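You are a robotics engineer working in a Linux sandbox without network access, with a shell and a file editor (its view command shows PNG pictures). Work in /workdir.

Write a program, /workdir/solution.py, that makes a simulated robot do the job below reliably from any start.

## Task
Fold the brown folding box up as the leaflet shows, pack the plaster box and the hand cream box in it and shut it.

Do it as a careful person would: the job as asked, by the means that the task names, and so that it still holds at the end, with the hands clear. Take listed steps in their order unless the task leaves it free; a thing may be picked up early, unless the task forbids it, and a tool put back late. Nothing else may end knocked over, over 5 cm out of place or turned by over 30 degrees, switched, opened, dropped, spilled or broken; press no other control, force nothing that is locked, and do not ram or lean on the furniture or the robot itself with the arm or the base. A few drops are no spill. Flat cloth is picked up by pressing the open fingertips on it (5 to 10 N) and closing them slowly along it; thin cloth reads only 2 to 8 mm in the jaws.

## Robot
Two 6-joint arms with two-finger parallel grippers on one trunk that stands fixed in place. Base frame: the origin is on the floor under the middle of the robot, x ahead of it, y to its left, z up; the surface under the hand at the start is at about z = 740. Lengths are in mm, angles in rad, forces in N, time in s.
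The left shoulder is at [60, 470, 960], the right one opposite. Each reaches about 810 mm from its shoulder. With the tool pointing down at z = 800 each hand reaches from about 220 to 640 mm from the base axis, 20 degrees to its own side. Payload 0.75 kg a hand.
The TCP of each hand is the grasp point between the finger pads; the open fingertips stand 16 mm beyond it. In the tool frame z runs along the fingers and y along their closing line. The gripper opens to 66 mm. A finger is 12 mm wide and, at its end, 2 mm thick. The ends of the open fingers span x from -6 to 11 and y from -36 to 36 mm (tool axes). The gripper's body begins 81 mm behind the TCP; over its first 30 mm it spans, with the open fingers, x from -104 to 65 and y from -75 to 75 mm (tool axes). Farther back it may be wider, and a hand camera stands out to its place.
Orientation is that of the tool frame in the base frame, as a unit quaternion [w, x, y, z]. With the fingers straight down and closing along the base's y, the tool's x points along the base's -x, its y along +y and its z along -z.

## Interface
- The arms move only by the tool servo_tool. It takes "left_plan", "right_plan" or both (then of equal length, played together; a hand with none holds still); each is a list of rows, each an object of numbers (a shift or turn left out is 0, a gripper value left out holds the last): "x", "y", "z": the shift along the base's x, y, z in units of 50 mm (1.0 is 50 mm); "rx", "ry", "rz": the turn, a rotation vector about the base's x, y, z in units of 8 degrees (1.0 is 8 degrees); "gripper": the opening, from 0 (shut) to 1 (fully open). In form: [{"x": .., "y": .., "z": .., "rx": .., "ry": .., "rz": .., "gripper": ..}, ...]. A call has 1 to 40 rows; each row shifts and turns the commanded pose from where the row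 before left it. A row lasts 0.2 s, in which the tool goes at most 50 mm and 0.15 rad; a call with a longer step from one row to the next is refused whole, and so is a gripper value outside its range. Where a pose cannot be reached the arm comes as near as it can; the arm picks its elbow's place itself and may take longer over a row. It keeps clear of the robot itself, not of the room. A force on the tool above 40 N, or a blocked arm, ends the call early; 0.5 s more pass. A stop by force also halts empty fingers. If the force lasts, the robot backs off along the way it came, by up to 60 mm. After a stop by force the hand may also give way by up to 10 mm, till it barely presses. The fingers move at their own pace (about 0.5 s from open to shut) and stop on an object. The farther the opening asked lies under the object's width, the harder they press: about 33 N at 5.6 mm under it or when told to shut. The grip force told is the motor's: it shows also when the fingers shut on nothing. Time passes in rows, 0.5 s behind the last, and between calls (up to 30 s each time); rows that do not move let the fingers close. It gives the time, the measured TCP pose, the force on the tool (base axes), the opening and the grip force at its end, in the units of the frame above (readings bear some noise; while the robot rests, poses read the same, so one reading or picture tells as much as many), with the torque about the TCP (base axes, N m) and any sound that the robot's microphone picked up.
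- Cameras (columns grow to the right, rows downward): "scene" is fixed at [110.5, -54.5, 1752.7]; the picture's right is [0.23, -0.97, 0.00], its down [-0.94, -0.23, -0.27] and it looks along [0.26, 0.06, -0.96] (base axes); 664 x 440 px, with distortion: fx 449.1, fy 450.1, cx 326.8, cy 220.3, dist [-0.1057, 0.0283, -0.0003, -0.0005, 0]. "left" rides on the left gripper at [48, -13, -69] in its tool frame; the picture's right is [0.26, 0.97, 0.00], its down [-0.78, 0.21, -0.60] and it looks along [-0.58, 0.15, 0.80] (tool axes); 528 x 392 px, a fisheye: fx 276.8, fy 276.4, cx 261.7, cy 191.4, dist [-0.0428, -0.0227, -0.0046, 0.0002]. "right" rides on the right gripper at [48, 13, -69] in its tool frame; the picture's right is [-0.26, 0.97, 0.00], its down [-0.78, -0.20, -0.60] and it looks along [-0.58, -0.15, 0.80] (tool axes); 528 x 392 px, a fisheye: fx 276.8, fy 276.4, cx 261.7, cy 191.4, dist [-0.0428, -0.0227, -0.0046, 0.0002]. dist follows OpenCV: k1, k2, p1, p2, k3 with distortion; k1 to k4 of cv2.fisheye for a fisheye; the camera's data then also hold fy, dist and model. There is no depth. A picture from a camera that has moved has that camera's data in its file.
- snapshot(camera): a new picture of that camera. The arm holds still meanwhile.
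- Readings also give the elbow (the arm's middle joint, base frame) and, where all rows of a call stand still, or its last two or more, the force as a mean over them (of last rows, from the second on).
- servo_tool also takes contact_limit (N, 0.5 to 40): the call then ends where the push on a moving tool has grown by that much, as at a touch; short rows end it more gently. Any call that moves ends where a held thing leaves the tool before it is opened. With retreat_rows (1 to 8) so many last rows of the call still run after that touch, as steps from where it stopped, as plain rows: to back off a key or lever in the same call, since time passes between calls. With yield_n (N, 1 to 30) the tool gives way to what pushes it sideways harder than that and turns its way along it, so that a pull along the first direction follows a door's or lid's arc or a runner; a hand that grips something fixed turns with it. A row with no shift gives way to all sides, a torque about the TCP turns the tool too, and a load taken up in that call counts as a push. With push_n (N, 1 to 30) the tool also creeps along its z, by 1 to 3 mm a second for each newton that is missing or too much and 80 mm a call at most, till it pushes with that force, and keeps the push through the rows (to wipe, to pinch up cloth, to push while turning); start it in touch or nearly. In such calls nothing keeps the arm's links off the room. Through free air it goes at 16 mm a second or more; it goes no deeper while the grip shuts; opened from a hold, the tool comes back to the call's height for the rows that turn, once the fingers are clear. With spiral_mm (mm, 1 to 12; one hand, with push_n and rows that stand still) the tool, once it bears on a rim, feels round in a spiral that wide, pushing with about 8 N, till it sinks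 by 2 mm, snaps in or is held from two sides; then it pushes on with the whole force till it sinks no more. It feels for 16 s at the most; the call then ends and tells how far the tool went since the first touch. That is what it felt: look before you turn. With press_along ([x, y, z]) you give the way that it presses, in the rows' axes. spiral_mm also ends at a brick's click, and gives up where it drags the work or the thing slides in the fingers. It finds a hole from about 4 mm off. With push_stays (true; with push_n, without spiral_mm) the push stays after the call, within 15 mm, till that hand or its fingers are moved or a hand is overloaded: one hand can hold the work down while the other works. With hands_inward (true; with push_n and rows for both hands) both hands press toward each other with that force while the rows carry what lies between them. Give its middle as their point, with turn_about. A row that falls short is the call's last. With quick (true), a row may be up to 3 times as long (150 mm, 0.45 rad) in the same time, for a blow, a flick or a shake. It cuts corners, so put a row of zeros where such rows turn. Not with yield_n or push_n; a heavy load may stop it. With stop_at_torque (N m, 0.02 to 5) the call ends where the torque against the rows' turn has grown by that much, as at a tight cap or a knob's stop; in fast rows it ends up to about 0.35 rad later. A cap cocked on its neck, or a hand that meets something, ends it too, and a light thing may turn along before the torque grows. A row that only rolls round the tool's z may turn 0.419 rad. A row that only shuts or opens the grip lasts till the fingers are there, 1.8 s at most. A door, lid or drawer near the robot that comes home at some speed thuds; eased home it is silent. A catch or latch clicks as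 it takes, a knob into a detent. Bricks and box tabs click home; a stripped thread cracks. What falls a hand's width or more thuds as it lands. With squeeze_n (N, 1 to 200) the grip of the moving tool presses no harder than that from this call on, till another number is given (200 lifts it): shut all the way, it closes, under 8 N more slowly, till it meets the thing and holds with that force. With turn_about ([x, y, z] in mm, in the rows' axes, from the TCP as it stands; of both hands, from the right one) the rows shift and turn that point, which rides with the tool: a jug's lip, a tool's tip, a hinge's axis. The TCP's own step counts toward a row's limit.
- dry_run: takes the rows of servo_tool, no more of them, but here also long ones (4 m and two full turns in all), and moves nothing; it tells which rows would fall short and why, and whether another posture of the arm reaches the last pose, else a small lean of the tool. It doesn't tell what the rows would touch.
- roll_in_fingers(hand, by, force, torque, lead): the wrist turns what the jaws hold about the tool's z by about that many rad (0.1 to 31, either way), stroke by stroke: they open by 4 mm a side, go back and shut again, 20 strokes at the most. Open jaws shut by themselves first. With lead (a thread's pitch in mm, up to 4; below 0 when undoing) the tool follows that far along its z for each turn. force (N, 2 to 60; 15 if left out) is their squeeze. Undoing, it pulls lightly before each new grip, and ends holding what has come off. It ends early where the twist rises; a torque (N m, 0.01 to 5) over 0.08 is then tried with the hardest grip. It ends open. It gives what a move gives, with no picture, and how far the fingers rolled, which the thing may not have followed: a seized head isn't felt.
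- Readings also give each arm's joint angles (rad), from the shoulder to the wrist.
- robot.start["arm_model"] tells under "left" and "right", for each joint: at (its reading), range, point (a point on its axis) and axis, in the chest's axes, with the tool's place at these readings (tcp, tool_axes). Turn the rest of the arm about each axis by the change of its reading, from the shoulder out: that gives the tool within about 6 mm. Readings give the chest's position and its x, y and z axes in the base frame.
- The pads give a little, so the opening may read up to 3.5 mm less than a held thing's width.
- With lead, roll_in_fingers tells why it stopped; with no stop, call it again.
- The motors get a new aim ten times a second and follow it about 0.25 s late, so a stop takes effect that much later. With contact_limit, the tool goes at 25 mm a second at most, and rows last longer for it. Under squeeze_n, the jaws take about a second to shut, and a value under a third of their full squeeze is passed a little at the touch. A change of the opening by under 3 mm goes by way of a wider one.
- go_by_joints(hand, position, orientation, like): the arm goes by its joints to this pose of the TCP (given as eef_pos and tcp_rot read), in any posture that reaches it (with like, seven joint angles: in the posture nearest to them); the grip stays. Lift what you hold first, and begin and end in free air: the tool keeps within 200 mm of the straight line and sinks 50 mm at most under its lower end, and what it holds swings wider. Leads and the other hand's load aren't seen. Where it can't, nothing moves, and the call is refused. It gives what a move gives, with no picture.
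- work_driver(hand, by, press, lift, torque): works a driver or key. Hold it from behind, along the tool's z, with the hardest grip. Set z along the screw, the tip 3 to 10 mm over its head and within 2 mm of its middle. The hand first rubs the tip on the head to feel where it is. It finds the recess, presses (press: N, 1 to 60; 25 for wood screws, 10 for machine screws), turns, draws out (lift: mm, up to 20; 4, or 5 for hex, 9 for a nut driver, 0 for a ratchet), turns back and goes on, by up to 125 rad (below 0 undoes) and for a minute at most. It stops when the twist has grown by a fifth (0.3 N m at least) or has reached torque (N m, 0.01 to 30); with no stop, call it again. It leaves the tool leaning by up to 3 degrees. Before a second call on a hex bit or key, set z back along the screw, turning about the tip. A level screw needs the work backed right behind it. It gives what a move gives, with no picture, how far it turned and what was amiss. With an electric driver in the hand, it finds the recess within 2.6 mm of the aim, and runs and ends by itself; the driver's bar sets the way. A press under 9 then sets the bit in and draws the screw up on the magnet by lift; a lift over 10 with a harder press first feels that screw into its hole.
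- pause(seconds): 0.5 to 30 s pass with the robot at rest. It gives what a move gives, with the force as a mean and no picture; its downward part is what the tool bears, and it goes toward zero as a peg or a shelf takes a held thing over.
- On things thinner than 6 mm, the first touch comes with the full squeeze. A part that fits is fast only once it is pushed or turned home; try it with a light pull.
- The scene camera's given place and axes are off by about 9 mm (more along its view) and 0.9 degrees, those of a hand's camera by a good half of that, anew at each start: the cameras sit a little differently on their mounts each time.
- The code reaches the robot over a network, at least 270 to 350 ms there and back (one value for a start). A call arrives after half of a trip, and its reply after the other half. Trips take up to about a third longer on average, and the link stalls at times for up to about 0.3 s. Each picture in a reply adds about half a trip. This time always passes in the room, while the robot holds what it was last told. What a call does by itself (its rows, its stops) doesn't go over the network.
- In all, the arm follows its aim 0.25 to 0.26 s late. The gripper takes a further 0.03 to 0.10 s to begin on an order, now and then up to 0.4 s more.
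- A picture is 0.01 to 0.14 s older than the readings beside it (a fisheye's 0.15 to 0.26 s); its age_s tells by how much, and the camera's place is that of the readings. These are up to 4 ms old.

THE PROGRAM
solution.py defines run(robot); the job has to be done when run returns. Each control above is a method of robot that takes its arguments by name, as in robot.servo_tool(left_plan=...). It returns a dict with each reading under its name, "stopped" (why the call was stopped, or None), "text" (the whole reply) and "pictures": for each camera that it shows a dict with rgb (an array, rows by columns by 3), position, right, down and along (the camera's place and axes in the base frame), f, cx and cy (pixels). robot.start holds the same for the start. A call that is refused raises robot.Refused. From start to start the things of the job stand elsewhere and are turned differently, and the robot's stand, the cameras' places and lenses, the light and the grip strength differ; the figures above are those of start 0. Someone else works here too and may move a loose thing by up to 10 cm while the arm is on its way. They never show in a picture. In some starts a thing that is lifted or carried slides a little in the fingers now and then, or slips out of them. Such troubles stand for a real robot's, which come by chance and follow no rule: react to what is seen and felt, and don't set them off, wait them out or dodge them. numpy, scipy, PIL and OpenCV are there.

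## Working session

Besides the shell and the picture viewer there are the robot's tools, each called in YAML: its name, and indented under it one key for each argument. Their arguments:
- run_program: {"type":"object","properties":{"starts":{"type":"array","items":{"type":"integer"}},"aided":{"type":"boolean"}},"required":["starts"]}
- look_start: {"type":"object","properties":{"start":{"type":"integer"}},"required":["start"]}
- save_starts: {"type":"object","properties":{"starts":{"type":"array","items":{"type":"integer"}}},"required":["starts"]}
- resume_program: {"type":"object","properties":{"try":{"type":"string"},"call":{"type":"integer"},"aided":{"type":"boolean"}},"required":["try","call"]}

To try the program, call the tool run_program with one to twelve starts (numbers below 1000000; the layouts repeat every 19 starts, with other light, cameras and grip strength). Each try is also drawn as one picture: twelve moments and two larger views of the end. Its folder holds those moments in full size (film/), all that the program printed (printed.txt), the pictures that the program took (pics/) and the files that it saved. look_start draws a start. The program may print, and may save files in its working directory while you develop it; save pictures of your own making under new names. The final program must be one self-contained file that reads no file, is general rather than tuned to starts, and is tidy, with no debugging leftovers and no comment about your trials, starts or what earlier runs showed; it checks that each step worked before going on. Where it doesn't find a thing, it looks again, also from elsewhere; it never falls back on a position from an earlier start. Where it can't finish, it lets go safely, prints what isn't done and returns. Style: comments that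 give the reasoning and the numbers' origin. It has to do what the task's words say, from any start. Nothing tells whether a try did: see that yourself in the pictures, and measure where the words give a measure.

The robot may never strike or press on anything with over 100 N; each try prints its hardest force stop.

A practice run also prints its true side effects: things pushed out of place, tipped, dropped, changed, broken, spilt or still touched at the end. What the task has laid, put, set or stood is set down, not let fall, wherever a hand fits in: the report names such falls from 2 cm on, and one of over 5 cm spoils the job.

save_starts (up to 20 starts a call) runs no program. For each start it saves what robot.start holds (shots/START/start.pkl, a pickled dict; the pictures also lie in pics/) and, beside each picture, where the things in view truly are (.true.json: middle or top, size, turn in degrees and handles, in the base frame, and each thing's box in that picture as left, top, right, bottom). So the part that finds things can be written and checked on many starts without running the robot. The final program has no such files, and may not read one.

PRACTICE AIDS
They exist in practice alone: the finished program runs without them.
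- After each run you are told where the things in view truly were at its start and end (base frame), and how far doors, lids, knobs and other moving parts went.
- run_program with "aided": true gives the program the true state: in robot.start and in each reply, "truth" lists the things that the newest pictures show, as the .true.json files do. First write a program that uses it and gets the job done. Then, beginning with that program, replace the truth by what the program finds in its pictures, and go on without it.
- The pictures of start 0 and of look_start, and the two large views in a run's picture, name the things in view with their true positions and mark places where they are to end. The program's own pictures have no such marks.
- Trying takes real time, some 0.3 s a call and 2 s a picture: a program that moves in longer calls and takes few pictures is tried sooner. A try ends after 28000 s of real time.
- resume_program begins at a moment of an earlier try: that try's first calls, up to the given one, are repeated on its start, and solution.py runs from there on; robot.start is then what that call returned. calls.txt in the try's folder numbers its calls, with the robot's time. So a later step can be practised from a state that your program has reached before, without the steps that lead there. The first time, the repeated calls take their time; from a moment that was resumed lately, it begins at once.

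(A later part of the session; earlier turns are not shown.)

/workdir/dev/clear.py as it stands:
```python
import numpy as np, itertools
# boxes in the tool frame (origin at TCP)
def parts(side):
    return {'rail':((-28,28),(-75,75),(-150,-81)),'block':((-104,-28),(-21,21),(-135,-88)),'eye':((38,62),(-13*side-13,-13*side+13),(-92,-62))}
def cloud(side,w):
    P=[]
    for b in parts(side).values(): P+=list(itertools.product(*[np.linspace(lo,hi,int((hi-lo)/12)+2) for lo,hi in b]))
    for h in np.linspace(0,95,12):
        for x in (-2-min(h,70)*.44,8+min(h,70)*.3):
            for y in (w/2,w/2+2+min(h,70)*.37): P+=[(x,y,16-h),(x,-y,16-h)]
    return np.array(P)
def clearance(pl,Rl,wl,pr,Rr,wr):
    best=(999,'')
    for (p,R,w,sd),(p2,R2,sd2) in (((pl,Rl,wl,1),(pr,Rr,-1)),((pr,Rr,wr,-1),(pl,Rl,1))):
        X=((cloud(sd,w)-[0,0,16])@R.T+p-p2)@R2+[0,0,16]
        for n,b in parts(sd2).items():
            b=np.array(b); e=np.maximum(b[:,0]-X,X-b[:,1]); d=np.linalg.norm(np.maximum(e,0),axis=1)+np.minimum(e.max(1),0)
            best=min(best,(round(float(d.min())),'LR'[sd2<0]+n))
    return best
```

```bash
cd /workdir; cat src/f_fold.py
```

```text
from e_eyes import *
# ---------------------------------------------------------------- folding

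# A crease that is held for this long keeps 0.6 of its angle, so 155 degrees leave a right angle.
SETTING = 8
AHEAD = np.array([0, 1.0, 0])


class Folder(Observer):
    """The steps of the leaflet. The left hand works at the lid's end, the right at the front."""

    def other(self, arm):
        return self.right if arm is self.left else self.left

    def off_bench(self):
        """How far the box is from its working place, in units of what the arms' reach allows."""
        return max(abs(self.box.state[key] - BENCH[key]) / room
                   for key, room in (("x", 8), ("y", 10), ("yaw", 4)))

    def slide_blank(self):
        """Both hands press on the blank and slide it to the working place."""
        for _ in range(5):
            if self.off_bench() < 0.4:
                return

            def on(arm, z, force=SLACK):
                return self.at((0, 135 * arm.side - 30, z), self.facing(arm, 30), force=force)

            self.follow({arm: arm.path(on(arm, 70), on(arm, 16)) for arm in self.arms})
            paths = {arm: [on(arm, 5), on(arm, 5, -8 * UP)] for arm in self.arms}
            first = dict(self.box.state)
            for t in np.linspace(0, 1, 7):
                self.box.state |= {key: first[key] + t * (BENCH[key] - first[key]) for key in BENCH}
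                for arm in self.arms:
                    paths[arm].append(on(arm, 5, -8 * UP))
            self.follow({arm: arm.path(*paths[arm], step=7) for arm in self.arms}, touching=True)
            self.stand_by(*self.arms)
            self.survey()
        raise Trouble("the blank does not slide to where both hands reach it")

    def hold(self, arm, x, y, force=16, height=80):
        """Press the floor on the table with both fingertips."""
        axes = self.facing(arm, 15 if arm is self.left else 28)
        self.move(arm, *self.rise(arm, height), self.at((x, y, height), axes),
                  self.at((x, y, 15), axes))
        self.push(arm, self.at((x, y, 3), axes), Point(force=force * arm.downward()))

    def braced(self, arm, *points, step=3):
        """A push during which the holding hand leans against it, so that the box stays put."""
        holder, path = self.other(arm), arm.path(*points, step=step)
        brace = [holder.goal._replace(force=np.r_[-0.65 * point.force[:2], holder.goal.force[2]])
                 for point in path]
        self.follow({arm: path, holder: brace}, touching=True)

    def around(self, hinge, outward, axes):
        """Gives Points for the outer fingertip by its angle and radius about a crease of the floor.

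        It presses toward the crease and pulls along the arc; the hand leans out by `lean`.
        """
        hinge, outward = np.r_[hinge, 0.5], np.r_[outward, 0.0]

        def point(angle, radius, press=0, pull=0, lean=5, lift=0, opening=JAW):
            radial = outward * cosd(angle) + UP * sind(angle)
            along = UP * cosd(angle) - outward * sind(angle)
            return self.at(hinge + radius * radial + lift * UP,
                           turn(np.cross(UP, outward) * np.radians(lean)) @ axes,
                           opening, outward, pull * along - press * radial)

        return point

    def pry(self, arm, point, radii, angles, press, pull):
        """Lift a flat panel by the friction of a fingertip that is pressed against its edge."""
        width = radii[0]
        self.move(arm, point(0, width + 6, lift=80), point(0, width + 6, lift=10))
        self.braced(arm, point(0, width + 6), point(0, width + 6, 0, -3), point(0, width, 4, -3),
                    point(0, width, press, -3))
        self.braced(arm, *[point(angle, radius, press, pull)
                           for angle, radius in zip(angles, radii)], step=width / 15)
        self.wait(3)
        self.braced(arm, point(angles[-1], radii[-1]), point(angles[-1] - 5, width + 10), step=10)

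    def raise_side(self, k):
        """Step 2. The side is folded over to its stop, from where it springs back to upright."""
        arm, name = self.left, SIDE_NAME[k] + " side"
        if self.box.state[name] < 12:
            self.hold(self.right, -20 * k, 5, 20)
            self.survey(("left", "scene"))
            self.pry(arm, self.around((k * HALF_X, 28), (k, 0), self.facing(arm, 3)),
                     [WALL] * 7, np.linspace(4, 42, 7), 14, 5)
            self.hold(self.right, -20 * k, -25, height=15)
            start = 16
        else:
            self.hold(self.right, -20 * k, -25)
            self.survey(("left", "scene"))
            start = min(self.box.state[name], 70)
        point = self.around((k * HALF_X, 50), (k, 0), self.facing(arm, 15))

        def under(angle, touch=1):
            # The edge now lies 11 mm up the finger's pad, which leans by 12 degrees.
            x, z = WALL * cosd(angle) + 1.5 * sind(angle) - 2.3, WALL * sind(angle) - 11
            return point(np.degrees(np.arctan2(z, x)), np.hypot(x, z) + 7 * (1 - touch),
                         touch * np.interp(angle, [10, 30, 60], [8, 6, 0]),
                         touch * min(4, (angle - start) / 3), lean=8)

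        if arm.goal.place[2] > TABLE + 70:
            self.move(arm, point(0, WALL + 8, lift=80))
        self.braced(arm, under(start, 0), step=8)
        self.braced(arm, *[under(angle) for angle in np.linspace(start, 75, 9)], step=4)
        self.braced(arm, *[point(angle, 40, 0, np.interp(angle, [130, 160], [5, 12]), lift=1,
                                 lean=np.interp(angle, [90, 130, 160], [8, 5, 0]))
                           for angle in np.linspace(85, 156, 6)], step=4)
        lowest = arm.goal.place[2]
        for _ in range(3):
            short = arm.pose()[0][2] - lowest
            if short > 1 and arm.force()[2] < 28:
                self.push(arm, Point(arm.goal.place - min(short, 6) * UP))
        self.wait(SETTING)
        self.braced(arm, point(100, 45), point(90, 90), step=10)
        self.stand_by(*self.arms)
        self.survey(expected={name: 94, SIDE_NAME[k] + " front ear": -30,
                              SIDE_NAME[k] + " back ear": -30})
        self.require(name, 88, 104)

    def fold_ear(self, k, e):
        """Step 3. One finger sweeps the ear in; then the jaws pinch it against its side."""
        arm = self.left if e > 0 else self.right
        name = SIDE_NAME[k] + (" back ear" if e > 0 else " front ear")
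        axes = self.facing(arm, 26 if name == "far front ear" else 18)
        self.hold(self.other(arm), 18 * k, -5 - 20 * e)
        self.survey((arm.name, "scene"))

        def point(angle, radius, z, opening, finger, shift=(0, 0)):
            x, y = np.add(shift, (88 - radius * sind(angle), EAR_Y + radius * cosd(angle)))
            return self.at((k * x, e * y, z), axes, opening, (k * finger, 0, 0))

        def sweep(angle, opening, radius=45, z=9):
            # Pushed higher up, the ear would tilt the side and dig into the floor.
            return point(angle, radius, z, opening, 1, (0, 5))

        def pinch(angle, opening, radius=38, z=29, inward=0):
            return point(angle, radius, z, opening, -1, (-inward, 0))

        if self.box.state[name] < 45:
            behind = np.clip(self.box.state[name] - 20, -65, -30)
            self.move(arm, sweep(behind, JAW, 60, 80), sweep(behind, JAW, 60))
            self.push(arm, sweep(0, JAW), sweep(25, 50), *[sweep(a, 30) for a in (50, 75, 100)],
                      step=8)
            self.wait(5)
            self.move(arm, sweep(70, 30), sweep(35, 30, 62), pinch(32, 44, 68), step=15)
        else:
            self.move(arm, pinch(32, 44, 68, 80), pinch(32, 44, 68))
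        self.push(arm, pinch(105, 44), step=10)
        self.push(arm, pinch(106, 37), pinch(120, 33), step=30)
        self.push(arm, pinch(132, 28, 36, inward=2), pinch(143, 23, 36, inward=3), step=30)
        self.wait(SETTING)
        self.move(arm, pinch(125, 32, 36, inward=3), pinch(100, 39), pinch(75, 39),
                  pinch(70, 39, z=85), step=20)
        self.stand_by(*self.arms)
        self.survey(expected={name: 86, SIDE_NAME[k] + " side": 91})
        self.require(name, 76, 100)

    def raise_front(self):
        """Step 4."""
        arm = self.right
        self.hold(self.left, 0, 15)
        self.survey(("right", "scene"))
        point = self.around((0, -HALF_Y), (0, -1), tool(0))
        # The three panels buckle as they rise, so their edge comes nearer to the crease.
        angles = np.linspace(4, 46, 8)
        self.pry(arm, point, 110 - angles ** 2 / 200, angles, 9, 3)
        self.braced(arm, point(2, 120, lean=15), point(2, 120, lean=15, opening=20), step=10)
        self.braced(arm, *[point(angle, 104 - 10 * sind(angle), 4 * cosd(angle) ** 2, 2, lean=15,
                                 opening=20) for angle in np.linspace(2, 88, 9)], step=6)
        self.wait(3)
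        self.survey(("right", "scene"), {"front wall": 75, "wall top": 25})
        self.require("front wall", 55, 100)

    def roll_front(self):
        """Step 5. One finger rolls the inner wall over the ears; the other backs the front wall."""
        arm = self.right

        def point(y, z, opening, lean=15, press=0):
            return self.at((0, y, z), tool(0, lean, 90), opening, AHEAD, -press * UP)

        self.move(arm, point(-124, 104, 20), point(-124, 134, 20), point(-180, 134, 10),
                  point(-180, 45, 10), step=15)
        self.push(arm, point(-119, 72, 10), point(-82, 86, 10), step=6)
        for angle, opening in ((30, 25), (60, 42), (90, 52), (110, 48)):
            self.push(arm, point(-74 + 36 * sind(angle), 53 + 36 * cosd(angle), opening), step=8)
        # The box is let go, so that it centres itself between the closing fingers.
        self.move(self.left, Point(force=SLACK), self.at((0, 65, 85), self.facing(self.left, 15)))
        self.stand_by(self.left)
        self.heard = ""
        for y, z, opening, lean, press in ((-42, 30, 40, 8, 0), (-46, 23, 36, 2, 0),
                                           (-52, 20, 27, 2, 0), (-58, 20, 20, 2, 0),
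                                           (-62, 20, 16, 2, 0), (-66, 19, 12, 2, 3),
                                           (-69, 17, 8, 2, 8), (-69, 14, 8, 2, 16)):
            self.push(arm, point(y, z, opening, lean, press), step=8)
        self.move(arm, point(-60, 19, 26, 2), point(-60, 100, 26, 2), step=10)
        self.stand_by(arm)
        self.box.state |= {"wall top": 82, "inner wall": 97}
        self.box.state |= {name: 90 for name in HINGES if name.endswith(("side", "ear"))}
        self.survey(expected={"front wall": 90})
        self.require("front wall", 82, 98)

    def hold_front(self, x=0):
        """Press on the top of the front wall, leaning away from the lid."""
        arm = self.right

        def point(z, press=0):
            return self.at((x, -70, z), self.facing(arm, 45), force=-press * UP)

        self.move(arm, *self.rise(arm, 70), point(70))
        self.push(arm, point(59), point(59, 14))

    def seat_tabs(self):
        """The end of step 5: each of the two tabs clicks into the floor."""
        for x in (0, -30, 30):
            self.hold_front(x)
            if self.heard.count("click") >= 2:
                self.stand_by(self.right)
                return self.survey()
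        raise Trouble("the tabs have not clicked")

    def raise_back(self):
        """Step 6. The right hand tips the tray, so that the left gets under the far end of the lid."""
        arm, holder = self.left, self.right

        def grip(tilt=0, opening=3, z=22, press=0):
            return self.at([0, -78, tilt / 6] + rot_x(tilt) @ [0, 5, z], tool(0, tilt, 90), opening,
                           force=-press * UP)

        def sweep(angle, radius, z=2):
            return self.at((0, HALF_Y + radius * cosd(angle), z + radius * sind(angle)),
                           self.facing(arm, 33), 50)

        self.move(holder, grip(0, 36, 80), grip(0, 36), step=15)
        self.push(holder, grip())
        self.push(holder, grip(6), grip(12))
        self.move(arm, sweep(22, 320), sweep(3, 280), sweep(3, 222), step=20)
        self.push(arm, sweep(14, 226), step=10)
        self.push(holder, grip(6), grip(press=10))
        self.push(arm, *[sweep(angle, 222) for angle in range(30, 101, 10)], step=12)
        self.wait(3)
        self.move(arm, sweep(80, 226), sweep(60, 226), sweep(45, 226), step=20)
        self.push(holder, grip(), grip(0, 36))
        self.move(holder, grip(0, 36, 80))
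        self.hold_front()
        # With the back wall stopped by the ears, the lid's own crease gives.
        self.push(arm, *[sweep(angle, 222) for angle in range(50, 91, 10)],
                  *[sweep(angle, 165, 54) for angle in range(100, 143, 7)], step=15)
        self.wait(SETTING)
        self.move(arm, sweep(110, 170, 54), sweep(85, 222), sweep(60, 230), sweep(60, 300), step=20)
        self.box.state |= {"back wall": 47, "lid": 27}
        self.stand_by(arm)
        self.survey(expected={"back wall": 47, "lid": 27})
        self.require("back wall", 35, 70)
        self.require("lid", 12, 45)

    def twist(self, name, grip, angles, approach, opening):
        """Grip a panel of the raised lid and turn it through these angles about its crease."""
        arm = self.left
        self.move(arm, grip(angles[0], approach, opening))
        self.survey(expected={key: self.box.state[key] for key in ("back wall", "lid")})
        self.move(arm, grip(angles[0], approach, opening), grip(angles[0], 0, opening), step=20)
        self.push(arm, Point(opening=0))
        if arm.width() < 0.8:
            raise Trouble(f"the fingers have missed the {name}")
        self.push(arm, *[grip(angle) for angle in angles], step=8)
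        self.wait(SETTING)
        rest = 0.61 * angles[-1]
        self.push(arm, grip(0.8 * angles[-1]), grip(rest), step=8)
        self.push(arm, Point(opening=25))
        self.move(arm, grip(rest, approach, 25))
        self.stand_by(arm)

    def on_panel(self, name, place, slant, hand, opening, changes):
        """A Point with a panel between the jaws, coming from the flap's end."""
        axes, shift = self.box.but(changes).frames()[name]
        jaws = axes @ rot_z(slant) @ np.array([[-hand, 0, 0], [0, 0, -1], [0, -hand, 0]])
        return Point(shift + axes @ np.r_[place, 0] - 3 * jaws[:, 0], jaws, opening, SLACK)

    def fold_wing(self, k):
        """Step 7. As the wing nears the lid, the hand slants to stay clear of that."""
        name = SIDE_NAME[k] + " wing"

        def grip(angle, out=0, opening=0):
            return self.on_panel(name, (118 * k, 233 + out), -k * np.interp(angle, [80, 145], [10, 42]),
                                 k, opening, {name: angle})

        self.twist(name, grip, np.linspace(self.box.state[name], 160, 17), 110, 50)
        self.survey(expected={"lid": 21, "flap": -39, name: 93})
        self.require(name, 86, 110)

    def fold_flap(self):
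        """The rest of step 7. The lid is bent back a little, to make room for the hand."""
        state = self.box.state

        def grip(angle, out=0, opening=0):
            bend = np.interp(angle, [state["flap"], state["flap"] + 60], [0, 1])
            changes = {"flap": angle, "lid": state["lid"] - 8 * bend,
                       "back wall": state["back wall"] - 5 * bend}
            return self.on_panel("flap", (0, 288 + out), max(angle, 0) / 4, 1, opening, changes)

        self.twist("flap", grip, np.linspace(state["flap"], 100, 14), 65, JAW)
        self.survey(expected={"lid": 23, "flap": 56})
        self.require("flap", 40, 100)

    def shut(self):
        """Step 8. One left finger keeps the back wall up while the other lowers the lid."""
        arm, helper = self.left, self.right

        def behind(y, z, lean):
            return self.at((0, y, z), tool(0, lean, -90), finger=AHEAD - UP)

        def before(y, z, press=0):
            return self.at((0, y, z), self.facing(helper, 47), force=-press * UP)

        # The right fingertips keep the box from sliding away.
        self.move(helper, before(-100, 70), before(-95, 28), before(-83, 28), step=15)
        self.move(arm, behind(300, 200, 40), behind(225, 44, 55), step=20)
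        self.push(arm, behind(95, 44, 55), step=8)
        self.push(arm, behind(80, 44, 45), behind(80, 44, 38), behind(80, 44, 32))
        self.box.state["back wall"] = 90
        self.survey(("right", "scene"), {"lid": 64, "flap": 56})
        self.require("lid", 55, 70)
        y, z = HALF_Y - LID * sind(self.box.state["lid"]), 54.5 + LID * cosd(self.box.state["lid"])
        arc = [before(y - 4 - 31 * sind(angle), z + 31 * cosd(angle))
               for angle in np.linspace(100, 183, 9)]
        self.move(helper, before(-135, 32), before(-135, z + 5), arc[0], step=20)
        # The flap has to point back at the hinge to pass behind the front wall.
        self.push(helper, *arc)
        self.follow({helper: helper.path(before(-62, 68), step=4),
                     arm: arm.path(behind(80, 43, 27), behind(80, 42, 23), step=1.5)}, touching=True)
        self.move(helper, before(-100, 75), step=10)
        self.survey(("right", "scene"), {"lid": 78, "flap": 96})
        self.require("flap", 80, 130)
        self.push(arm, behind(80, 42, 18), behind(80, 42, 14))
        self.move(helper, before(-90, 90), before(-58, 85))
        self.push(helper, before(-58, 60), before(-58, 60, 4))
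        self.move(arm, behind(90, 55, 25), behind(130, 130, 25), step=10)
        self.wait(SETTING)
        self.box.state |= {"back wall": 89, "lid": 92, "flap": 88}
        self.stand_by(*self.arms)
        self.survey(expected={"lid": 92, "flap": 88})
        self.require("lid", 87, 99)
```

```bash
cd /workdir; cat dev/tracer.py dev/lg dev/sheet.py dev/fake.py; cat dev/steps2.py
```

```text
"""dev: run a Job with a trace of truth after each call"""
import sys,pickle,io,traceback,time; sys.path[:0]=['/workdir/src','/workdir/dev']
import numpy as np, cv2
from kin0 import boxpose
from clear import clearance
try: from h_job import *
except ImportError: from f_fold import *; Job=Folder
import e_eyes
np.set_printoptions(precision=1,suppress=True,linewidth=200)
TN={n:'box '+n.replace('near','left').replace('far','right').replace('wing','lid wing').replace('flap','lid flap') for n in HINGES}
SH={n:''.join(w[0] for w in n.split()).upper() if ' ' in n and n[:3] in('nea','far') else n.replace('wall','').strip() for n in HINGES}
FMIN=12; Arm.halted=False
def ints(v): return '('+','.join(str(int(round(x))) for x in v)+')'
class Spy:
    def __init__(s,robot): s.r=robot; s.start=robot.start; s.Refused=robot.Refused; s.n=0; s.out=open('log.txt','w'); s.log=[]; s.T={}; s.shown={}; s.job=None; s.last={}; s.pose=None; s.t0=time.time(); s.take(robot.start)
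    def p(s,*a): print(s.n,*a,file=s.out,flush=True)
    def take(s,r):
        T={t['name'].replace('brown folding ',''):t for t in r.get('truth') or []}; s.T|=T
        if 'box' in T: c,R=boxpose(T); s.pose=np.r_[(c+R@[0,1.5,0])[:2],np.degrees(turn_vector(R)[2])]
    def true(s): return {n:s.T[TN[n]]['now'] for n in HINGES if TN[n] in s.T}|({} if s.pose is None else dict(zip(('x','y','yaw'),s.pose)))
    def changes(s):
        o=[]; t=s.true()
        for n in HINGES:
            if n in t and abs(t[n]-s.shown.get(n,0))>1.5: o.append(f'{SH[n]}={t[n]:.0f}'); s.shown[n]=t[n]
        if s.pose is not None:
            v=np.r_[s.pose,s.T['box']['tilt']]
            if abs(v-s.shown.get('pose',0)).max()>1.9: o.append('box'+ints(v)); s.shown['pose']=v
        for n in GOODS:
            if n in s.T:
                v=np.r_[s.T[n]['centre'],s.T[n]['yaw'],s.T[n].get('tilt',0)]-[0,0,740,0,0]
                if abs(v-s.shown.get(n,0)).max()>2.5: o.append(n.split()[-2]+ints(v)); s.shown[n]=v
        return ' '.join(o)
    def where(s):
        st=[f for f in traceback.extract_stack() if '/src/' in f.filename and 'b_arm' not in f.filename and f.name not in('braced','look','survey')]
        return f'{st[-1].name}:{st[-1].lineno}' if st else ''
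    def __getattr__(s,name):
        if name.startswith('__'): raise AttributeError(name)
        def f(**kw):
            s.n+=1; r=getattr(s.r,name)(**kw); s.take(r); j=s.job
            if 'left_eef_pos' in r: s.last={k:v for k,v in r.items() if k not in('pictures','truth')}
            extra=[l for l in r['text'].split('\n') if not l.startswith(('clock','left_','right_','chest','left joints','right joints','taken','stops so far'))]
            o=[]
            if name=='snapshot':
                pic=dict(r['pictures'][kw['camera']]); pic['rgb']=cv2.imencode('.jpg',pic['rgb'],[cv2.IMWRITE_JPEG_QUALITY,97,cv2.IMWRITE_JPEG_SAMPLING_FACTOR,cv2.IMWRITE_JPEG_SAMPLING_FACTOR_444])[1]
                s.log.append(dict(n=s.n,cam=kw['camera'],tag=s.where(),pic=pic,true=s.true(),T=dict(s.T),read=s.last))
            elif j and name in('servo_tool','pause'):
                for a in j.arms: a.reading=r
                for a in j.arms:
                    if a.name+'_plan' in kw:
                        A=j.box.axes(); p=a.pose()[0]; o.append(f'{a.name[0].upper()}{ints(j.box.from_base(p))} e{ints((p-a.goal.place)@A)} F{ints(a.force()@A)} w{a.width():.0f}')
                    elif np.linalg.norm(a.force())>FMIN: o.append(f'[{a.name[0].upper()}{ints(a.force())}]')
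                c=clearance(*j.left.pose(),j.left.width(),*j.right.pose(),j.right.width())
                if c[0]<8: o.append(f'NEAR{c}')
            ch=s.changes()
            if extra or ch or (o and not s.where().startswith(('stand_by','park','calib'))): s.p(s.where(),*o,ch,*(['!',' | '.join(extra)[:130]] if extra else []))
            return r
        return f
    def dump(s,job):
        f=io.BytesIO(); P=pickle.Pickler(f); P.persistent_id=lambda o:'spy' if o is s else None
        for a in job.arms: a.reading={k:v for k,v in a.reading.items() if k not in('pictures','truth')}
        P.dump(job); return f.getvalue()
    def mark(s,name): open(f'state{s.n}.pkl','wb').write(s.dump(s.job)); s.p('== MARK',name,f't={time.time()-s.t0:.0f}')
    def load(s,run,n):
        U=pickle.Unpickler(open(f'/workdir/runs/{run}/state{n}.pkl','rb')); U.persistent_load=lambda i:s; s.n=n; s.job=U.load(); return s.job
    def guard(s,fn):
        try: fn()
        except Exception as e: s.p('EXC',repr(e),[f'{t.name}:{t.lineno}' for t in traceback.extract_tb(e.__traceback__)][2:])
        finally: pickle.dump(s.log,open('log.pkl','wb')); s.p('END',{SH.get(k,k):round(v) for k,v in s.true().items()})
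LAST={}
def spyfit(*a,_f=fit): LAST['fit']=_f(*a); return LAST['fit']
e_eyes.fit=spyfit
class Traced(Job):
    def __init__(s,spy): super().__init__(spy); spy.job=s
    def report(s,tag,names):
        t=s.robot.true(); st=s.box.state; ok,n,sd=LAST['fit']
        s.robot.p('  ',tag,'err',np.array([st[k]-t.get(k,0) for k in('x','y','yaw')]),*[f'{SH[k]} {st[k]:.0f}/{t.get(k,-99):.0f}~{d:.0f}' for k,d in zip(names,sd[3:])],*[f'{a}/{b}' for a,b in zip(ok,n)])
    def survey(s,cameras=("left","right","scene"),expected=None):
        before=s.robot.dump(s); n0=len(s.robot.log)
        try: return super().survey(cameras,expected)
        finally:
            s.report('see',expected or {}); s.robot.log[-1]|=dict(survey=dict(job=before,count=len(s.robot.log)-n0,expected=expected),after=dict(s.box.state))
    def calibrate(s,count):
        try: return super().calibrate(count)
        finally: s.report('cal',{}); s.robot.p('   off',*[np.degrees(a.offsets) for a in s.arms])
#!/bin/bash
# lg [run glob] [drop regex] : trimmed logs
g=${1:-$(ls /workdir/runs | tail -1 | cut -c1-3)}
for d in /workdir/runs/$g*; do echo "## $d"; grep -v -E "^[0-9]+ (${2:-zzz})" $d/log.txt | awk -v a=${A:-0} -v b=${B:-9999} '$1>=a && $1<=b' | sed 's/ w66//g' | cut -c1-${W:-190} | tail -${N:-200}; tail -3 $d/printed.txt | cut -c1-200; done
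"""sheet.py run n1 n2 ... : logged pictures (call numbers, or a-b) with the estimated (green) and true (red) outline"""
from tracer import *
from base0 import sheet
import glob,os
def logof(run): return pickle.load(open(glob.glob(f'/workdir/runs/{run}')[-1]+'/log.pkl','rb'))
def thaw(b):
    U=pickle.Unpickler(io.BytesIO(b)); U.persistent_load=lambda i:None; return U.load()
def pic(l): return l['pic']|{'rgb':cv2.imdecode(l['pic']['rgb'],1)}
def view(job,l):
    for a in job.arms: a.reading=l['read']
    return View(job.cameras[l['cam']],pic(l))
def outline(im,v,t,col): cv2.drawContours(im,cv2.findContours(v.draw(t),cv2.RETR_LIST,cv2.CHAIN_APPROX_NONE)[0],-1,col,1)
def tile(L,i):
    l=L[i]; im=pic(l)['rgb']; S=next((x for x in L[i:i+3] if 'survey' in x),None); c=np.array([332,220])
    if S and not os.environ.get('RAW'):
        j=thaw(S['survey']['job']); v=view(j,l); outline(im,v,j.box.but(l['true']),(255,0,0)); outline(im,v,j.box.but(S['after']),(0,255,0)); c=v.project(j.box.to_base([0,30,0])).astype(int)
        if l['cam']=='scene': c=np.clip(c,(132,98),(531,341)); im=cv2.resize(im[c[1]-98:c[1]+98,c[0]-132:c[0]+132],(528,392),interpolation=cv2.INTER_CUBIC)
    im=cv2.resize(im,(528,392)); cv2.putText(im,f"{l['n']} {l['cam'][0]} {l['tag']}",(5,385),0,0.6,(255,255,0),2); return im
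if __name__=='__main__':
    ims=[]
    for a in sys.argv[1:]:
        if '_' in a: L=logof(a); continue
        lo,hi=(list(map(int,a.split('-')))*2)[:2]; ims+=[tile(L,i) for i,l in enumerate(L) if lo<=l['n']<=hi]
    cols=int(os.environ.get('C',min(3,len(ims)))); sheet(ims,cols,'/workdir/tmp/a.png',float(os.environ.get('S',0.8)))
"""dev: reach/clearance check of all steps with a perfect robot"""
from tracer import *
class Dry(Job):
    def __init__(s,pose,offs=None):
        r=pickle.load(open('/workdir/shots/0/start.pkl','rb')); s.left,s.right=Arm('left',r),Arm('right',r); s.arms=(s.left,s.right); s.box=Box(); s.box.state|=pose; s.notes={}; s.carrying=False
        for i,a in enumerate(s.arms):
            a.pose=lambda a=a:(a.goal.place,a.goal.axes); a.width=lambda:5
            if offs is not None: a.offsets=offs[i]
    heard=property(lambda s:'click click',lambda s,v:None)
    def wait(s,t): pass
    def survey(s,cameras=None,expected=None): s.box.state|=expected or {}
    def follow(s,paths,touching=False,**k):
        w=Spy.where(None); n=max(map(len,paths.values()))
        for i in range(n):
            for a,p in paths.items():
                g=p[min(i,len(p)-1)]; q0=a.inverse(a.goal.place-a.goal.axes@TIP,a.goal.axes); a.goal=g; q=a.inverse(g.place-g.axes@TIP,g.axes)
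                if q[2]<0.5: s.notes[w+' elbow']=min(s.notes.get(w+' elbow',9),round(float(q[2]),2))
                if abs(q-q0).max()>0.35: s.notes[w+' jump']=round(float(abs(q-q0).max()),2)
                if abs(q[5])>2.9: s.notes[w+' roll']=round(float(q[5]),2)
                if q[4]>2.05 or q[4]<.2: s.notes[w+' pitch']=round(float(q[4]),2)
            if s.near and (i%3==0 or i==n-1):
                c=clearance(*s.left.goal[:3],*s.right.goal[:3])
                if c[0]<12: s.notes[w+' near']=min(s.notes.get(w+' near',(99,)),c)
def dry(pose,near=False,offs=None):
    s=Dry(pose,offs); s.near=near; s.stand_by(*s.arms); bad=[]
    for f,*a in ((s.raise_side,-1),(s.raise_side,1),(s.fold_ear,1,1),(s.fold_ear,-1,1),(s.fold_ear,-1,-1),(s.fold_ear,1,-1),(s.raise_front,),(s.roll_front,),(s.seat_tabs,),(s.raise_back,),(s.fold_wing,-1),(s.fold_wing,1),(s.fold_flap,),(s.stand_by,s.right),(s.shut,)):
        try: f(*a)
        except Trouble as e: bad.append(([f'{t.name}:{t.lineno}' for t in traceback.extract_tb(e.__traceback__) if 'f_fold' in t.filename],a,str(e)[4:9]))
    return bad,s.notes
if __name__=='__main__':
    print(dry(BENCH,True))
    for k,d in (('x',12),('x',-12),('y',14),('y',-14),('y',-25),('yaw',6),('yaw',-6)): print(k,d,dry(BENCH|{k:BENCH[k]+d})[0])
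from steps1 import *
import steps1
UP=np.array([0,0,1.])
class Job(steps1.Job):
    def arc(s,h,u,Q0,l0=8):
        h=np.r_[h,0.]; u=np.r_[u,0.]
        def at(t,r,fr=0,ft=0,fz=0,l=l0,dz=0,w=JAW,finger=1):
            rad=u*cosd(t)+UP*sind(t); tan=UP*cosd(t)-u*sind(t)
            return s.at(h+r*rad+UP*(.5+dz),turn(np.cross(UP,u)*np.radians(l))@Q0,u*finger,w,-fr*rad+ft*tan+fz*UP)
        return at
    def braced(s,a,*pts,step=3,share=.65):
        o=s.left if a is s.right else s.right; path=a.path(*pts,step=step); fz=o.goal.force[2]
        s.follow({a:path,o:[o.goal._replace(force=np.r_[-share*p.force[:2],fz]) for p in path]},touching=True)
    def pry(s,a,at,W,N,T,top,*names):
        s.move(a,at(0,W+6,dz=80),at(0,W+6,dz=10))
        s.braced(a,at(0,W+6),at(0,W+6,fz=-2),at(0,W,4,fz=-2),at(0,W,N,fz=-2)); s.show(a,'push',*names)
        s.braced(a,*[at(t,W,N,T) for t in np.linspace(4,top/2,3)],step=W/15); s.show(a,'half',*names)
        s.braced(a,*[at(t,W,N,T) for t in np.linspace(top/2,top,4)],step=W/15); s.show(a,'pried',*names)
        s.braced(a,at(top,W,0,0),at(top-5,W+10),step=10); s.show(a,'rest',*names)
    def side(s,k,Yp=28,Y=50,name=None,X=86.5,W=53,top=158,hold=8):
        a=s.left; name=name or 'side'+'LR'[k>0]; at=s.arc((k*X,Y),(k,0),s.face(a,15))
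        s.pry(a,s.arc((k*X,Yp),(k,0),s.face(a,3),5),W,14,5,40,name); s.take(); r0=s.robot.angles().get(name,0)
        if r0<10: raise Trouble('no lift')
        if X>85: s.up(s.right,15); s.hold(s.right,-20*k,-25,66,22,16,15); s.take()
        d=min(W*sind(r0)-4,14)
        def under(t,f=1):
            e=np.array([W*cosd(t)+1.5*sind(t)-d*sind(12),1+W*sind(t)-1.5*cosd(t)-d*cosd(12)]); return at(np.degrees(np.arctan2(e[1],e[0])),np.hypot(*e)+(1-f)*7,f*np.interp(t,[10,30,60],[8,6,0]),f*min(4,(t-r0)/3))
        s.braced(a,under(r0,0),under(r0)); s.braced(a,*[under(t) for t in np.linspace(r0,75,9)],step=4); s.show(a,'under',name)
        s.braced(a,*[at(t,W-13,0,np.interp(t,[130,160],[5,12]),l=np.interp(t,[90,131,160],[8,5,0]),dz=1) for t in np.linspace(85,top-4,6)],step=4); s.show(a,'over',name)
        goal=a.goal.place
        for i in range(3):
            e=(goal-a.pose()[0])*UP
            if e[2]<-1: s.push(a,Point(a.goal.place+e)); s.show(a,'more',name,'fearL','fearR')
        s.wait(hold); s.show(a,'held',name)
        s.braced(a,at(100,W-8,l=5),at(90,90,l=5),step=10); s.show(a,'off',name)
    def ear(s,k,e):
        a=s.left if e>0 else s.right; sn='side'+'LR'[k>0]; name='fb'[e>0]+'ear'+'LR'[k>0]; Q=s.face(a,18); z=33; x0=88
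        def at(t,r=36,dz=0,w=10,back=0): return s.at((k*(x0-r*sind(t)+back),e*(73.2+r*cosd(t)),z+dz),Q,(-k,0,0),w)
        def low(t,w,r=45,dz=0): return s.at((k*(x0-r*sind(t)),e*(73.2+r*cosd(t)+5),11+dz),Q,(k,0,0),w)
        s.move(a,low(-50,66,60,70),low(-50,66,60))
        s.push(a,low(0,66),low(25,50),low(50,30),step=8); s.show(a,50,sn,name)
        s.push(a,low(75,30),low(100,30),step=8); s.show(a,100,sn,name); s.wait(5)
        s.move(a,low(70,30),low(35,30,62),at(32,68,w=44),step=15); s.show(a,'rest',sn,name)
        s.push(a,at(105,38,w=44),step=10); s.push(a,at(106,38,w=37),at(120,38,w=33),step=30); s.show(a,120,sn,name)
        s.push(a,at(132,w=28,back=-2),at(143,w=23,back=-3),step=30); s.show(a,'pinch',sn,name)
        s.wait(8); s.show(a,'held',sn,name)
        s.move(a,at(125,w=32,back=-3),at(100,38,w=39),at(75,38,w=39),at(70,38,dz=55,w=39),step=20); s.show(a,'off',sn,name)

    def front(s):
        a=s.right; N=('front','top','inner','fearL','fearR','sideL','sideR'); at=s.arc((0,-76.5),(0,-1),tool(0),5); W=110
        s.pry(a,at,W,9,3,32,*N); r0=s.robot.angles().get('front',0)
        s.braced(a,at(2,W+8,l=15),at(2,W+8,l=15,w=20),at(r0-7,W,6,l=15,w=20),step=10)
        s.braced(a,*[at(t-7*cosd(t),W-14*sind(t)*sind(t),6*cosd(t)**2,3,l=15,w=20) for t in np.linspace(r0,88,9)],step=6); s.show(a,'up',*N)
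    def roll(s):
        a=s.right; N=('front','top','inner','fearL','fearR','sideL','sideR')
        def at(t,w,r=38,l=15,dy=0,dz=0): return s.at((0,-74+r*sind(t)+dy,56+r*cosd(t)+dz),rot_x(l)@tool(0),(0,1,0),w)
        s.move(a,at(0,20,dy=-50,dz=10),at(0,20,dy=-50,dz=40),at(0,10,dy=-105,dz=40),at(0,10,dy=-105,dz=-45),step=15); s.show(a,'behind',*N)
        s.push(a,at(0,10,dy=-45,dz=-15),at(0,10,dy=-8),step=6); s.show(a,0,*N)
        for t,w in ((30,25),(60,42),(90,52),(110,48)):
            s.push(a,at(t,w),step=8); s.show(a,t,*N)
        s.up(s.left,70); s.move(s.left,s.at((0,120,90),s.face(s.left))); s.robot.mark(s,'half')
        s.roll2()
    def roll2(s):
        a=s.right; N=('front','top','inner','fearL','fearR','sideL','sideR')
        def at(y,z,w,l=0,f=0): return s.at((0,y,z),rot_x(l)@tool(0),(0,1,0),w,(0,0,-f))
        for p in ((-42,33,40,8),(-46,26,36,0),(-52,22,27,0),(-58,22,20,0),(-62,21,16,0),(-66,19,12,0,3),(-69,17,8,0,8),(-69,15,8,0,14),(-69,13,8,0,20)):
            s.push(a,at(*p),step=8); s.show(a,p[2],*N); s.robot.p('grip',a.reading['right_gripper_force'])
        s.call('snapshot',camera='right')
        s.move(a,at(-60,19,26),at(-60,100,26),step=10); s.show(a,'off',*N)
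    def seat(s):
        a=s.right; N=('front','top','inner','sideL','sideR')
        def at(z,f=0): return s.at((0,-71,z),s.face(a,10),None,40,(0,0,-f))
        s.move(a,at(100),at(66))
        for f in (0,5,10,15,20,25): s.push(a,at(56,f)); s.show(a,f,*N)
        s.robot.p(a.reading['text'])
        s.up(a,110); s.show(a,'off',*N)
```

```bash
cd /workdir; A=190 dev/lg 060; ls runs | tr '\n' ' '; for r in 040 041 042; do echo; echo $r; tail -32 runs/$r*/log.txt | cut -c1-220; done
```

```text
## /workdir/runs/060_start0
190    see err [-3.  -1.   0.9] FFE 84/90~10 FS 90/89~0 106/106 113/114 196/200
190 == MARK fold_ear t=87
191 hold:44 L(-1,18,15) e(-1,0,1) F(-1,0,1) 
192 hold:46 L(0,17,4) e(0,0,2) F(0,2,29) 
194    see err [-2.5 -0.9  0.9] 103/103 190/192
195 pry:74 [L(0,0,27)] R(2,-160,14) e(-1,0,1) F(1,0,1) 
196 pry:75 L(-1,19,4) e(0,0,2) F(-1,11,16) R(2,-154,2) e(-1,0,-2) F(-4,-18,2) 
197 pry:77 L(-1,19,4) e(0,-1,2) F(-3,8,25) R(-9,-99,71) e(-12,13,-4) F(-3,-5,0) top=9 box(394,69,3,0)
198 pry:79 [L(-3,8,22)] 
199 pry:80 L(-1,18,4) e(0,-1,2) F(5,-7,25) R(2,-133,82) e(-1,1,0) F(3,3,-1) 
200 raise_front:171 L(-1,19,4) e(0,-1,2) F(0,-1,24) R(3,-186,7) e(0,1,0) F(3,2,-1) w20 
201 raise_front:172 L(-1,19,4) e(1,-1,2) F(2,0,24) R(3,-68,99) e(0,2,2) F(-3,-6,2) w21 front=73 top=28 inner=9
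202 raise_front:174 [L(2,0,24)] front=76 top=25
204    see err [-3.  -0.3  0.6] front 76/76~1 top 32/25~1 44/49 145/150
204 == MARK raise_front t=114
205 roll_front:185 [L(-1,0,19)] R(3,-185,42) e(0,0,-2) F(1,1,1) w10 front=41 top=14 inner=2
206 roll_front:187 [L(-2,2,21)] R(3,-88,82) e(0,-1,-3) F(-3,-5,-1) w9 front=80 top=18 inner=4
207 roll_front:189 [L(-3,2,21)] R(4,-71,78) e(1,-3,-3) F(-5,-8,1) w24 front=90 top=29 inner=9 NFE=90
208 roll_front:189 [L(-2,1,22)] R(5,-63,68) e(2,0,2) F(-2,-5,3) w41 top=51 inner=13
209 roll_front:189 [L(-2,1,22)] R(5,-61,50) e(2,2,4) F(2,1,4) w52 top=76
210 roll_front:189 [L(-2,2,22)] R(4,-62,37) e(1,2,3) F(1,0,4) w48 front=88 top=97 NS=90
211 roll_front:191 L(0,67,85) e(0,-1,1) F(3,-2,0) 
213 roll_front:198 R(6,-59,34) e(3,3,7) F(-4,-5,6) w40 inner=22 box(396,71,3,0)
214 roll_front:198 R(5,-59,29) e(2,5,7) F(-3,-4,6) w36 inner=36 box(397,73,3,0)
215 roll_front:198 R(2,-64,22) e(-1,2,3) F(-1,0,4) w27 inner=53 box(395,71,3,0)
216 roll_front:198 R(3,-65,21) e(0,3,2) F(3,6,0) w21 inner=63
217 roll_front:198 R(3,-67,23) e(0,3,3) F(5,5,0) w19 top=92 inner=70
218 roll_front:198 R(2,-68,22) e(-1,4,3) F(4,6,1) w18 top=90 inner=73
219 roll_front:198 R(2,-68,22) e(-1,5,5) F(0,4,19) w18 inner=75
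220 roll_front:198 R(2,-68,21) e(-1,5,8) F(1,4,32) w18 top=88
221 roll_front:199 R(4,-73,101) e(1,0,2) F(4,4,-1) w29 front=84 top=72 inner=56 back=2 lid=3 box(396,55,3,12)
222 stand_by:62 R(-2,-116,126) e(-2,1,-2) F(2,1,-2) front=50 top=57 inner=42 back=-0 lid=0 NFE=88 box(395,80,3,0)
225    see err [-2.9 -0.8  0.6] front 51/50~1 102/105 53/99 185/207
225 EXC Trouble('the front wall is at 51 degrees') ['main:8', 'roll_front:204', 'require:121']
225 END {'front': 50, 'top': 57, 'inner': 42, 'back': 0, 'lid': 0, 'NS': 90, 'NFE': 88, 'NBE': 88, 'NW': 0, 'FS': 90, 'FFE': 89, 'FBE': 87, 'FW': 0, 'x': 395, 'y': 80, 'yaw': 3}
002_start0 003_start9 004_start2 004_start9 005_start9 006_start9 007_start9 008_start9 009_start9 010_start9 011_start9 012_start9 013_start9 014_start9 015_start9 016_start9 017_start9 018_start9 019_start9 020_start9 021_start9 022_start2 023_start9 024_start9 025_start9 026_start9 027_start9 028_start9 029_start9 030_start9 031_start9 032_start9 033_start9 034_start9 035_start9 036_start9 037_start9 038_start9 039_start9 040_start9 041_start9 042_start9 043_start9 044_start9 045_start9 046_start9 047_start14 047_start3 047_start9 048_start5 049_start5 050_start9 051_start9 052_start9 053_start9 054_start9 055_start9 056_start9 057_start0 057_start7 058_start0 059_start0 060_start0 
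040
116 behind [  -5.7 -184.6   43.5] e [-5.7 -5.6 -5.5] F [1. 0. 2.] w 10.1 [38.2, 8.6, 1.3, 88.4, 87.0, 86.4, 87.9] [-0. -1.] 4.0 0
117 0 [ -4.3 -87.6  81.7] e [ -4.3  -5.6 -12.3] F [-3. -4. -1.] w 10.3 [79.6, 12.8, 4.1, 88.4, 88.6, 86.4, 87.9] [-0. -1.] 4.0 0
118 30 [ -2.1 -63.   77.9] e [ -2.2  -8.1 -10.7] F [-4. -9.  3.] w 24.0 [90.5, 25.4, 10.5, 90.4, 90.1, 86.4, 87.9] [-0. -1.] 4.0 0
119 60 [ -0.3 -46.4  69.9] e [-0.5 -5.3 -5. ] F [ 0. -3.  5.] w 41.5 [90.5, 56.1, 11.8, 92.6, 91.7, 86.5, 87.9] [-0. -1.] 4.0 0
121 90 [ -0.5 -40.5  50.5] e [-0.7 -4.6 -5.3] F [ 2. -0.  5.] w 51.7 [90.5, 90.9, 11.0, 93.6, 91.4, 89.4, 89.3] [-0. -1.] 4.0 0
122 110 [ -1.8 -41.   39.6] e [-2.  -2.7 -3.3] F [1. 0. 7.] w 48.4 [88.5, 97.5, 22.5, 90.6, 89.5, 90.1, 90.1] [-0. -1.] 4.0 0
124 130 [ -5.5 -45.9  26. ] e [-5.5 -1.  -5.6] F [-3. -3.  5.] w 36.1 [88.6, 97.3, 45.3, 90.0, 89.5, 90.2, 90.1] [-0. -1.] 4.0 0
125 150 [ -0.9 -54.   29.8] e [-0.9  1.   6.4] F [ -8. -10.  14.] w 23.2 [88.7, 96.7, 55.2, 89.5, 89.5, 90.2, 90.1] [-0. -1.] 4.0 0
126 170 [ -0.1 -61.6  30.1] e [-0.1  5.8 11.5] F [ 2.  3. 14.] w 17.8 [89.7, 96.6, 62.2, 89.6, 89.6, 90.2, 90.1] [-0. -0.] 4.0 0
127 175 [  0.2 -67.6  30. ] e [ 0.2  3.  11.9] F [-10. -10.  19.] w 17.7 [89.5, 96.8, 62.3, 89.6, 89.6, 90.2, 90.1] [-0. -0.] 4.0 0
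129 off [ -3.7 -63.7  91.7] e [-3.6 -2.6 -8.4] F [-1.  0. -2.] w 30.5 [50.8, 56.4, 34.6, 88.5, 87.4, 90.2, 90.1] [-0. -0.] 4.0 0
131 LOOK {'front wall': 50.8, 'wall top': 56.4, 'inner wall': 34.6, 'near side': 90.2, 'near front ear': 88.5, 'near back ear': 86.9, 'far side': 90.1, 'far front ear': 87.4, 'far back ear': 84.2, 'x': 382.4, 'y': 63.1, 
131 MARK rolled

041
116 behind [  -5.6 -183.8   43.9] e [-5.7 -4.8 -5.2] F [0. 0. 1.] w 10.2 [38.2, 8.6, 1.3, 88.4, 87.0, 86.4, 87.9] [-0. -1.] 4.0 0
117 0 [ -4.8 -87.9  81.6] e [ -4.8  -5.9 -12.4] F [-4. -4. -0.] w 9.9 [79.6, 12.8, 4.1, 88.4, 88.6, 86.4, 87.9] [-0. -1.] 4.0 0
118 30 [ -2.4 -63.6  77.5] e [ -2.5  -8.7 -11.2] F [-4. -8.  3.] w 24.1 [90.5, 25.2, 10.4, 90.4, 90.1, 86.4, 87.9] [-0. -1.] 4.0 0
119 60 [ -1.5 -48.5  67.1] e [-1.8 -7.5 -7.5] F [-2. -5.  5.] w 41.5 [90.6, 58.9, 12.3, 93.0, 91.5, 86.5, 87.9] [-0. -1.] 4.0 0
120 90 [ -1.2 -40.9  49.9] e [-1.4 -4.9 -6. ] F [ 1. -1.  5.] w 52.1 [90.5, 91.8, 11.0, 94.1, 91.6, 89.6, 89.4] [-0. -1.] 4.0 0
121 110 [ -2.3 -40.6  39.4] e [-2.5 -2.4 -3.6] F [1. 2. 6.] w 48.8 [90.5, 98.4, 20.5, 92.8, 91.0, 90.6, 90.2] [-0. -1.] 4.0 0 (14, 'Leye')
123 MARK half
124 38 [ -3.7 -47.1  22.5] e [-3.7 -5.1 -7.3] F [-2. -2.  5.] w 35.4 [90.4, 98.4, 42.5, 90.0, 90.0, 90.6, 90.3] [-1. -7.] 4.0 0
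124 grip 2.9
125    ! stopped in row 2 (right hand): the held thing left the tool; the commanded pose is now the measured one
126 33 [  0.1 -48.2  20.3] e [ 0.1 -2.2  0.3] F [-4. -4. -0.] w 36.8 [88.5, 96.1, 51.6, 89.5, 89.5, 90.6, 90.3] [ 4. -8.] 4.0 3
126 grip 2.3
127    ! stopped in row 1 (right hand): the held thing left the tool; the commanded pose is now the measured one
127 28 [  0.1 -50.9  20.1] e [0. 0. 0.] F [-1. -2. -0.] w 31.2 [88.7, 96.3, 57.9, 89.6, 89.5, 90.6, 90.3] [ 4. -5.] 4.0 3
127 grip 2.2
128 24 [ -1.6 -55.5  11.6] e [-1.6 -1.5 -4.3] F [1. 1. 2.] w 25.3 [88.9, 96.2, 63.9, 89.6, 89.6, 90.6, 90.3] [ 3. -3.] 4.0 1
128 grip 7.3
129 20 [ -0.7 -58.2  15.2] e [-0.7 -0.2 -1.8] F [ 4.  5. -2.] w 21.2 [88.8, 84.5, 80.8, 89.6, 89.6, 90.6, 90.3] [ 4. -3.] 4.0 1
129 grip 8.6
130 16 [  0.8 -61.5  17.8] e [ 0.8  0.5 -0.2] F [4. 4. 0.] w 16.4 [89.1, 75.0, 95.7, 89.6, 89.6, 90.6, 90.3] [ 5. -3.] 4.0 2
130 grip 4.7
131 12 [  0.7 -65.6  19.3] e [0.7 0.4 0.3] F [5. 6. 0.] w 13.5 [89.4, 71.2, 102.7, 89.6, 89.6, 90.6, 90.3] [ 5. -4.] 4.0 3
131 grip 8.9
132 6 [  0.9 -69.   19.6] e [0.9 1.1 0.6] F [4. 4. 0.] w 8.2 [89.9, 72.3, 107.9, 89.6, 89.6, 90.6, 90.3] [ 5. -1.] 4.0 1
132 grip 24.4
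135 off [  1.3 -58.1  98.8] e [ 1.3  1.9 -1.1] F [-0.  0. -2.] w 25.6 [52.0, 55.5, 61.8, 88.6, 87.6, 90.6, 90.3] [ 5. -7.] 4.0 0
137 LOOK {'front wall': 52.0, 'wall top': 55.5, 'inner wall': 61.8, 'near side': 90.6, 'near front ear': 88.6, 'near back ear': 85.8, 'far side': 90.3, 'far front ear': 87.6, 'far back ear': 83.0, 'x': 387.6, 'y': 57.7, 
137 MARK rolled

042
124 40 [ -4.6 -46.1  25.8] e [-4.5 -4.1 -6.9] F [ 0. -0.  6.] w 38.2 [90.5, 98.5, 36.7, 90.0, 90.0, 90.6, 90.3] [-1. -8.] 4.0 0
124 grip 2.9
125 36 [ -5.8 -49.7  17. ] e [-5.7 -3.7 -8.8] F [-3. -3.  2.] w 36.4 [90.4, 98.0, 47.2, 90.0, 90.0, 90.6, 90.3] [-1. -9.] 4.0 0
125 grip 1.5
126    ! stopped in row 1 (right hand): the held thing left the tool; the commanded pose is now the measured one
126 27 [ -4.8 -55.5  15.5] e [0. 0. 0.] F [-1. -1.  2.] w 29.8 [90.2, 97.0, 55.8, 89.8, 89.8, 90.6, 90.3] [-1. -8.] 4.0 0
126 grip 0.9
127    ! stopped in row 1 (right hand): the held thing left the tool; the commanded pose is now the measured one
127 20 [ -0.4 -56.6  23.7] e [0. 0. 0.] F [-2. -2. -1.] w 21.0 [88.5, 80.3, 81.1, 89.5, 89.5, 90.6, 90.3] [ 4. -1.] 5.0 0
127 grip 2.6
128 16 [ -0.8 -59.5  23.3] e [-0.7  2.6  2.3] F [4. 6. 1.] w 17.3 [88.8, 82.3, 84.0, 89.6, 89.6, 90.6, 90.3] [4. 0.] 4.0 0
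128 grip 7.0
129 12 [  0.1 -62.   23.7] e [0.1 4.  4.7] F [ 1.  5. 11.] w 14.2 [89.0, 75.8, 94.5, 89.6, 89.6, 90.6, 90.3] [4. 1.] 5.0 0
129 grip 16.2
130 8 [ -0.1 -65.5  23.3] e [-0.1  3.5  6.3] F [-1. -1. 19.] w 10.2 [89.7, 70.0, 106.8, 89.6, 89.6, 90.6, 90.3] [4. 1.] 5.0 0
130 grip 15.8
131 8 [ -0.5 -65.6  20.3] e [-0.5  3.4  5.2] F [ 4.  7. 22.] w 11.0 [89.7, 70.0, 107.0, 89.6, 89.6, 90.6, 90.3] [4. 1.] 5.0 0
131 grip 17.1
132 8 [ -1.5 -66.1  15.2] e [-1.5  2.9  2.1] F [ 5.  7. 23.] w 11.0 [89.8, 69.9, 107.5, 89.6, 89.6, 90.6, 90.3] [4. 1.] 4.0 0
132 grip 17.2
134 off [  0.2 -58.9  96.3] e [ 0.3  1.2 -3.7] F [-0.  1. -2.] w 26.2 [89.6, 79.5, 99.6, 89.6, 89.6, 90.6, 90.0] [ 3. -1.] 4.0 0
136 LOOK {'front wall': 89.6, 'wall top': 79.5, 'inner wall': 99.6, 'near side': 90.6, 'near front ear': 89.6, 'near back ear': 85.9, 'far side': 90.0, 'far front ear': 89.6, 'far back ear': 83.2, 'x': 384.6, 'y': 62.5, 
136 MARK rolled
```

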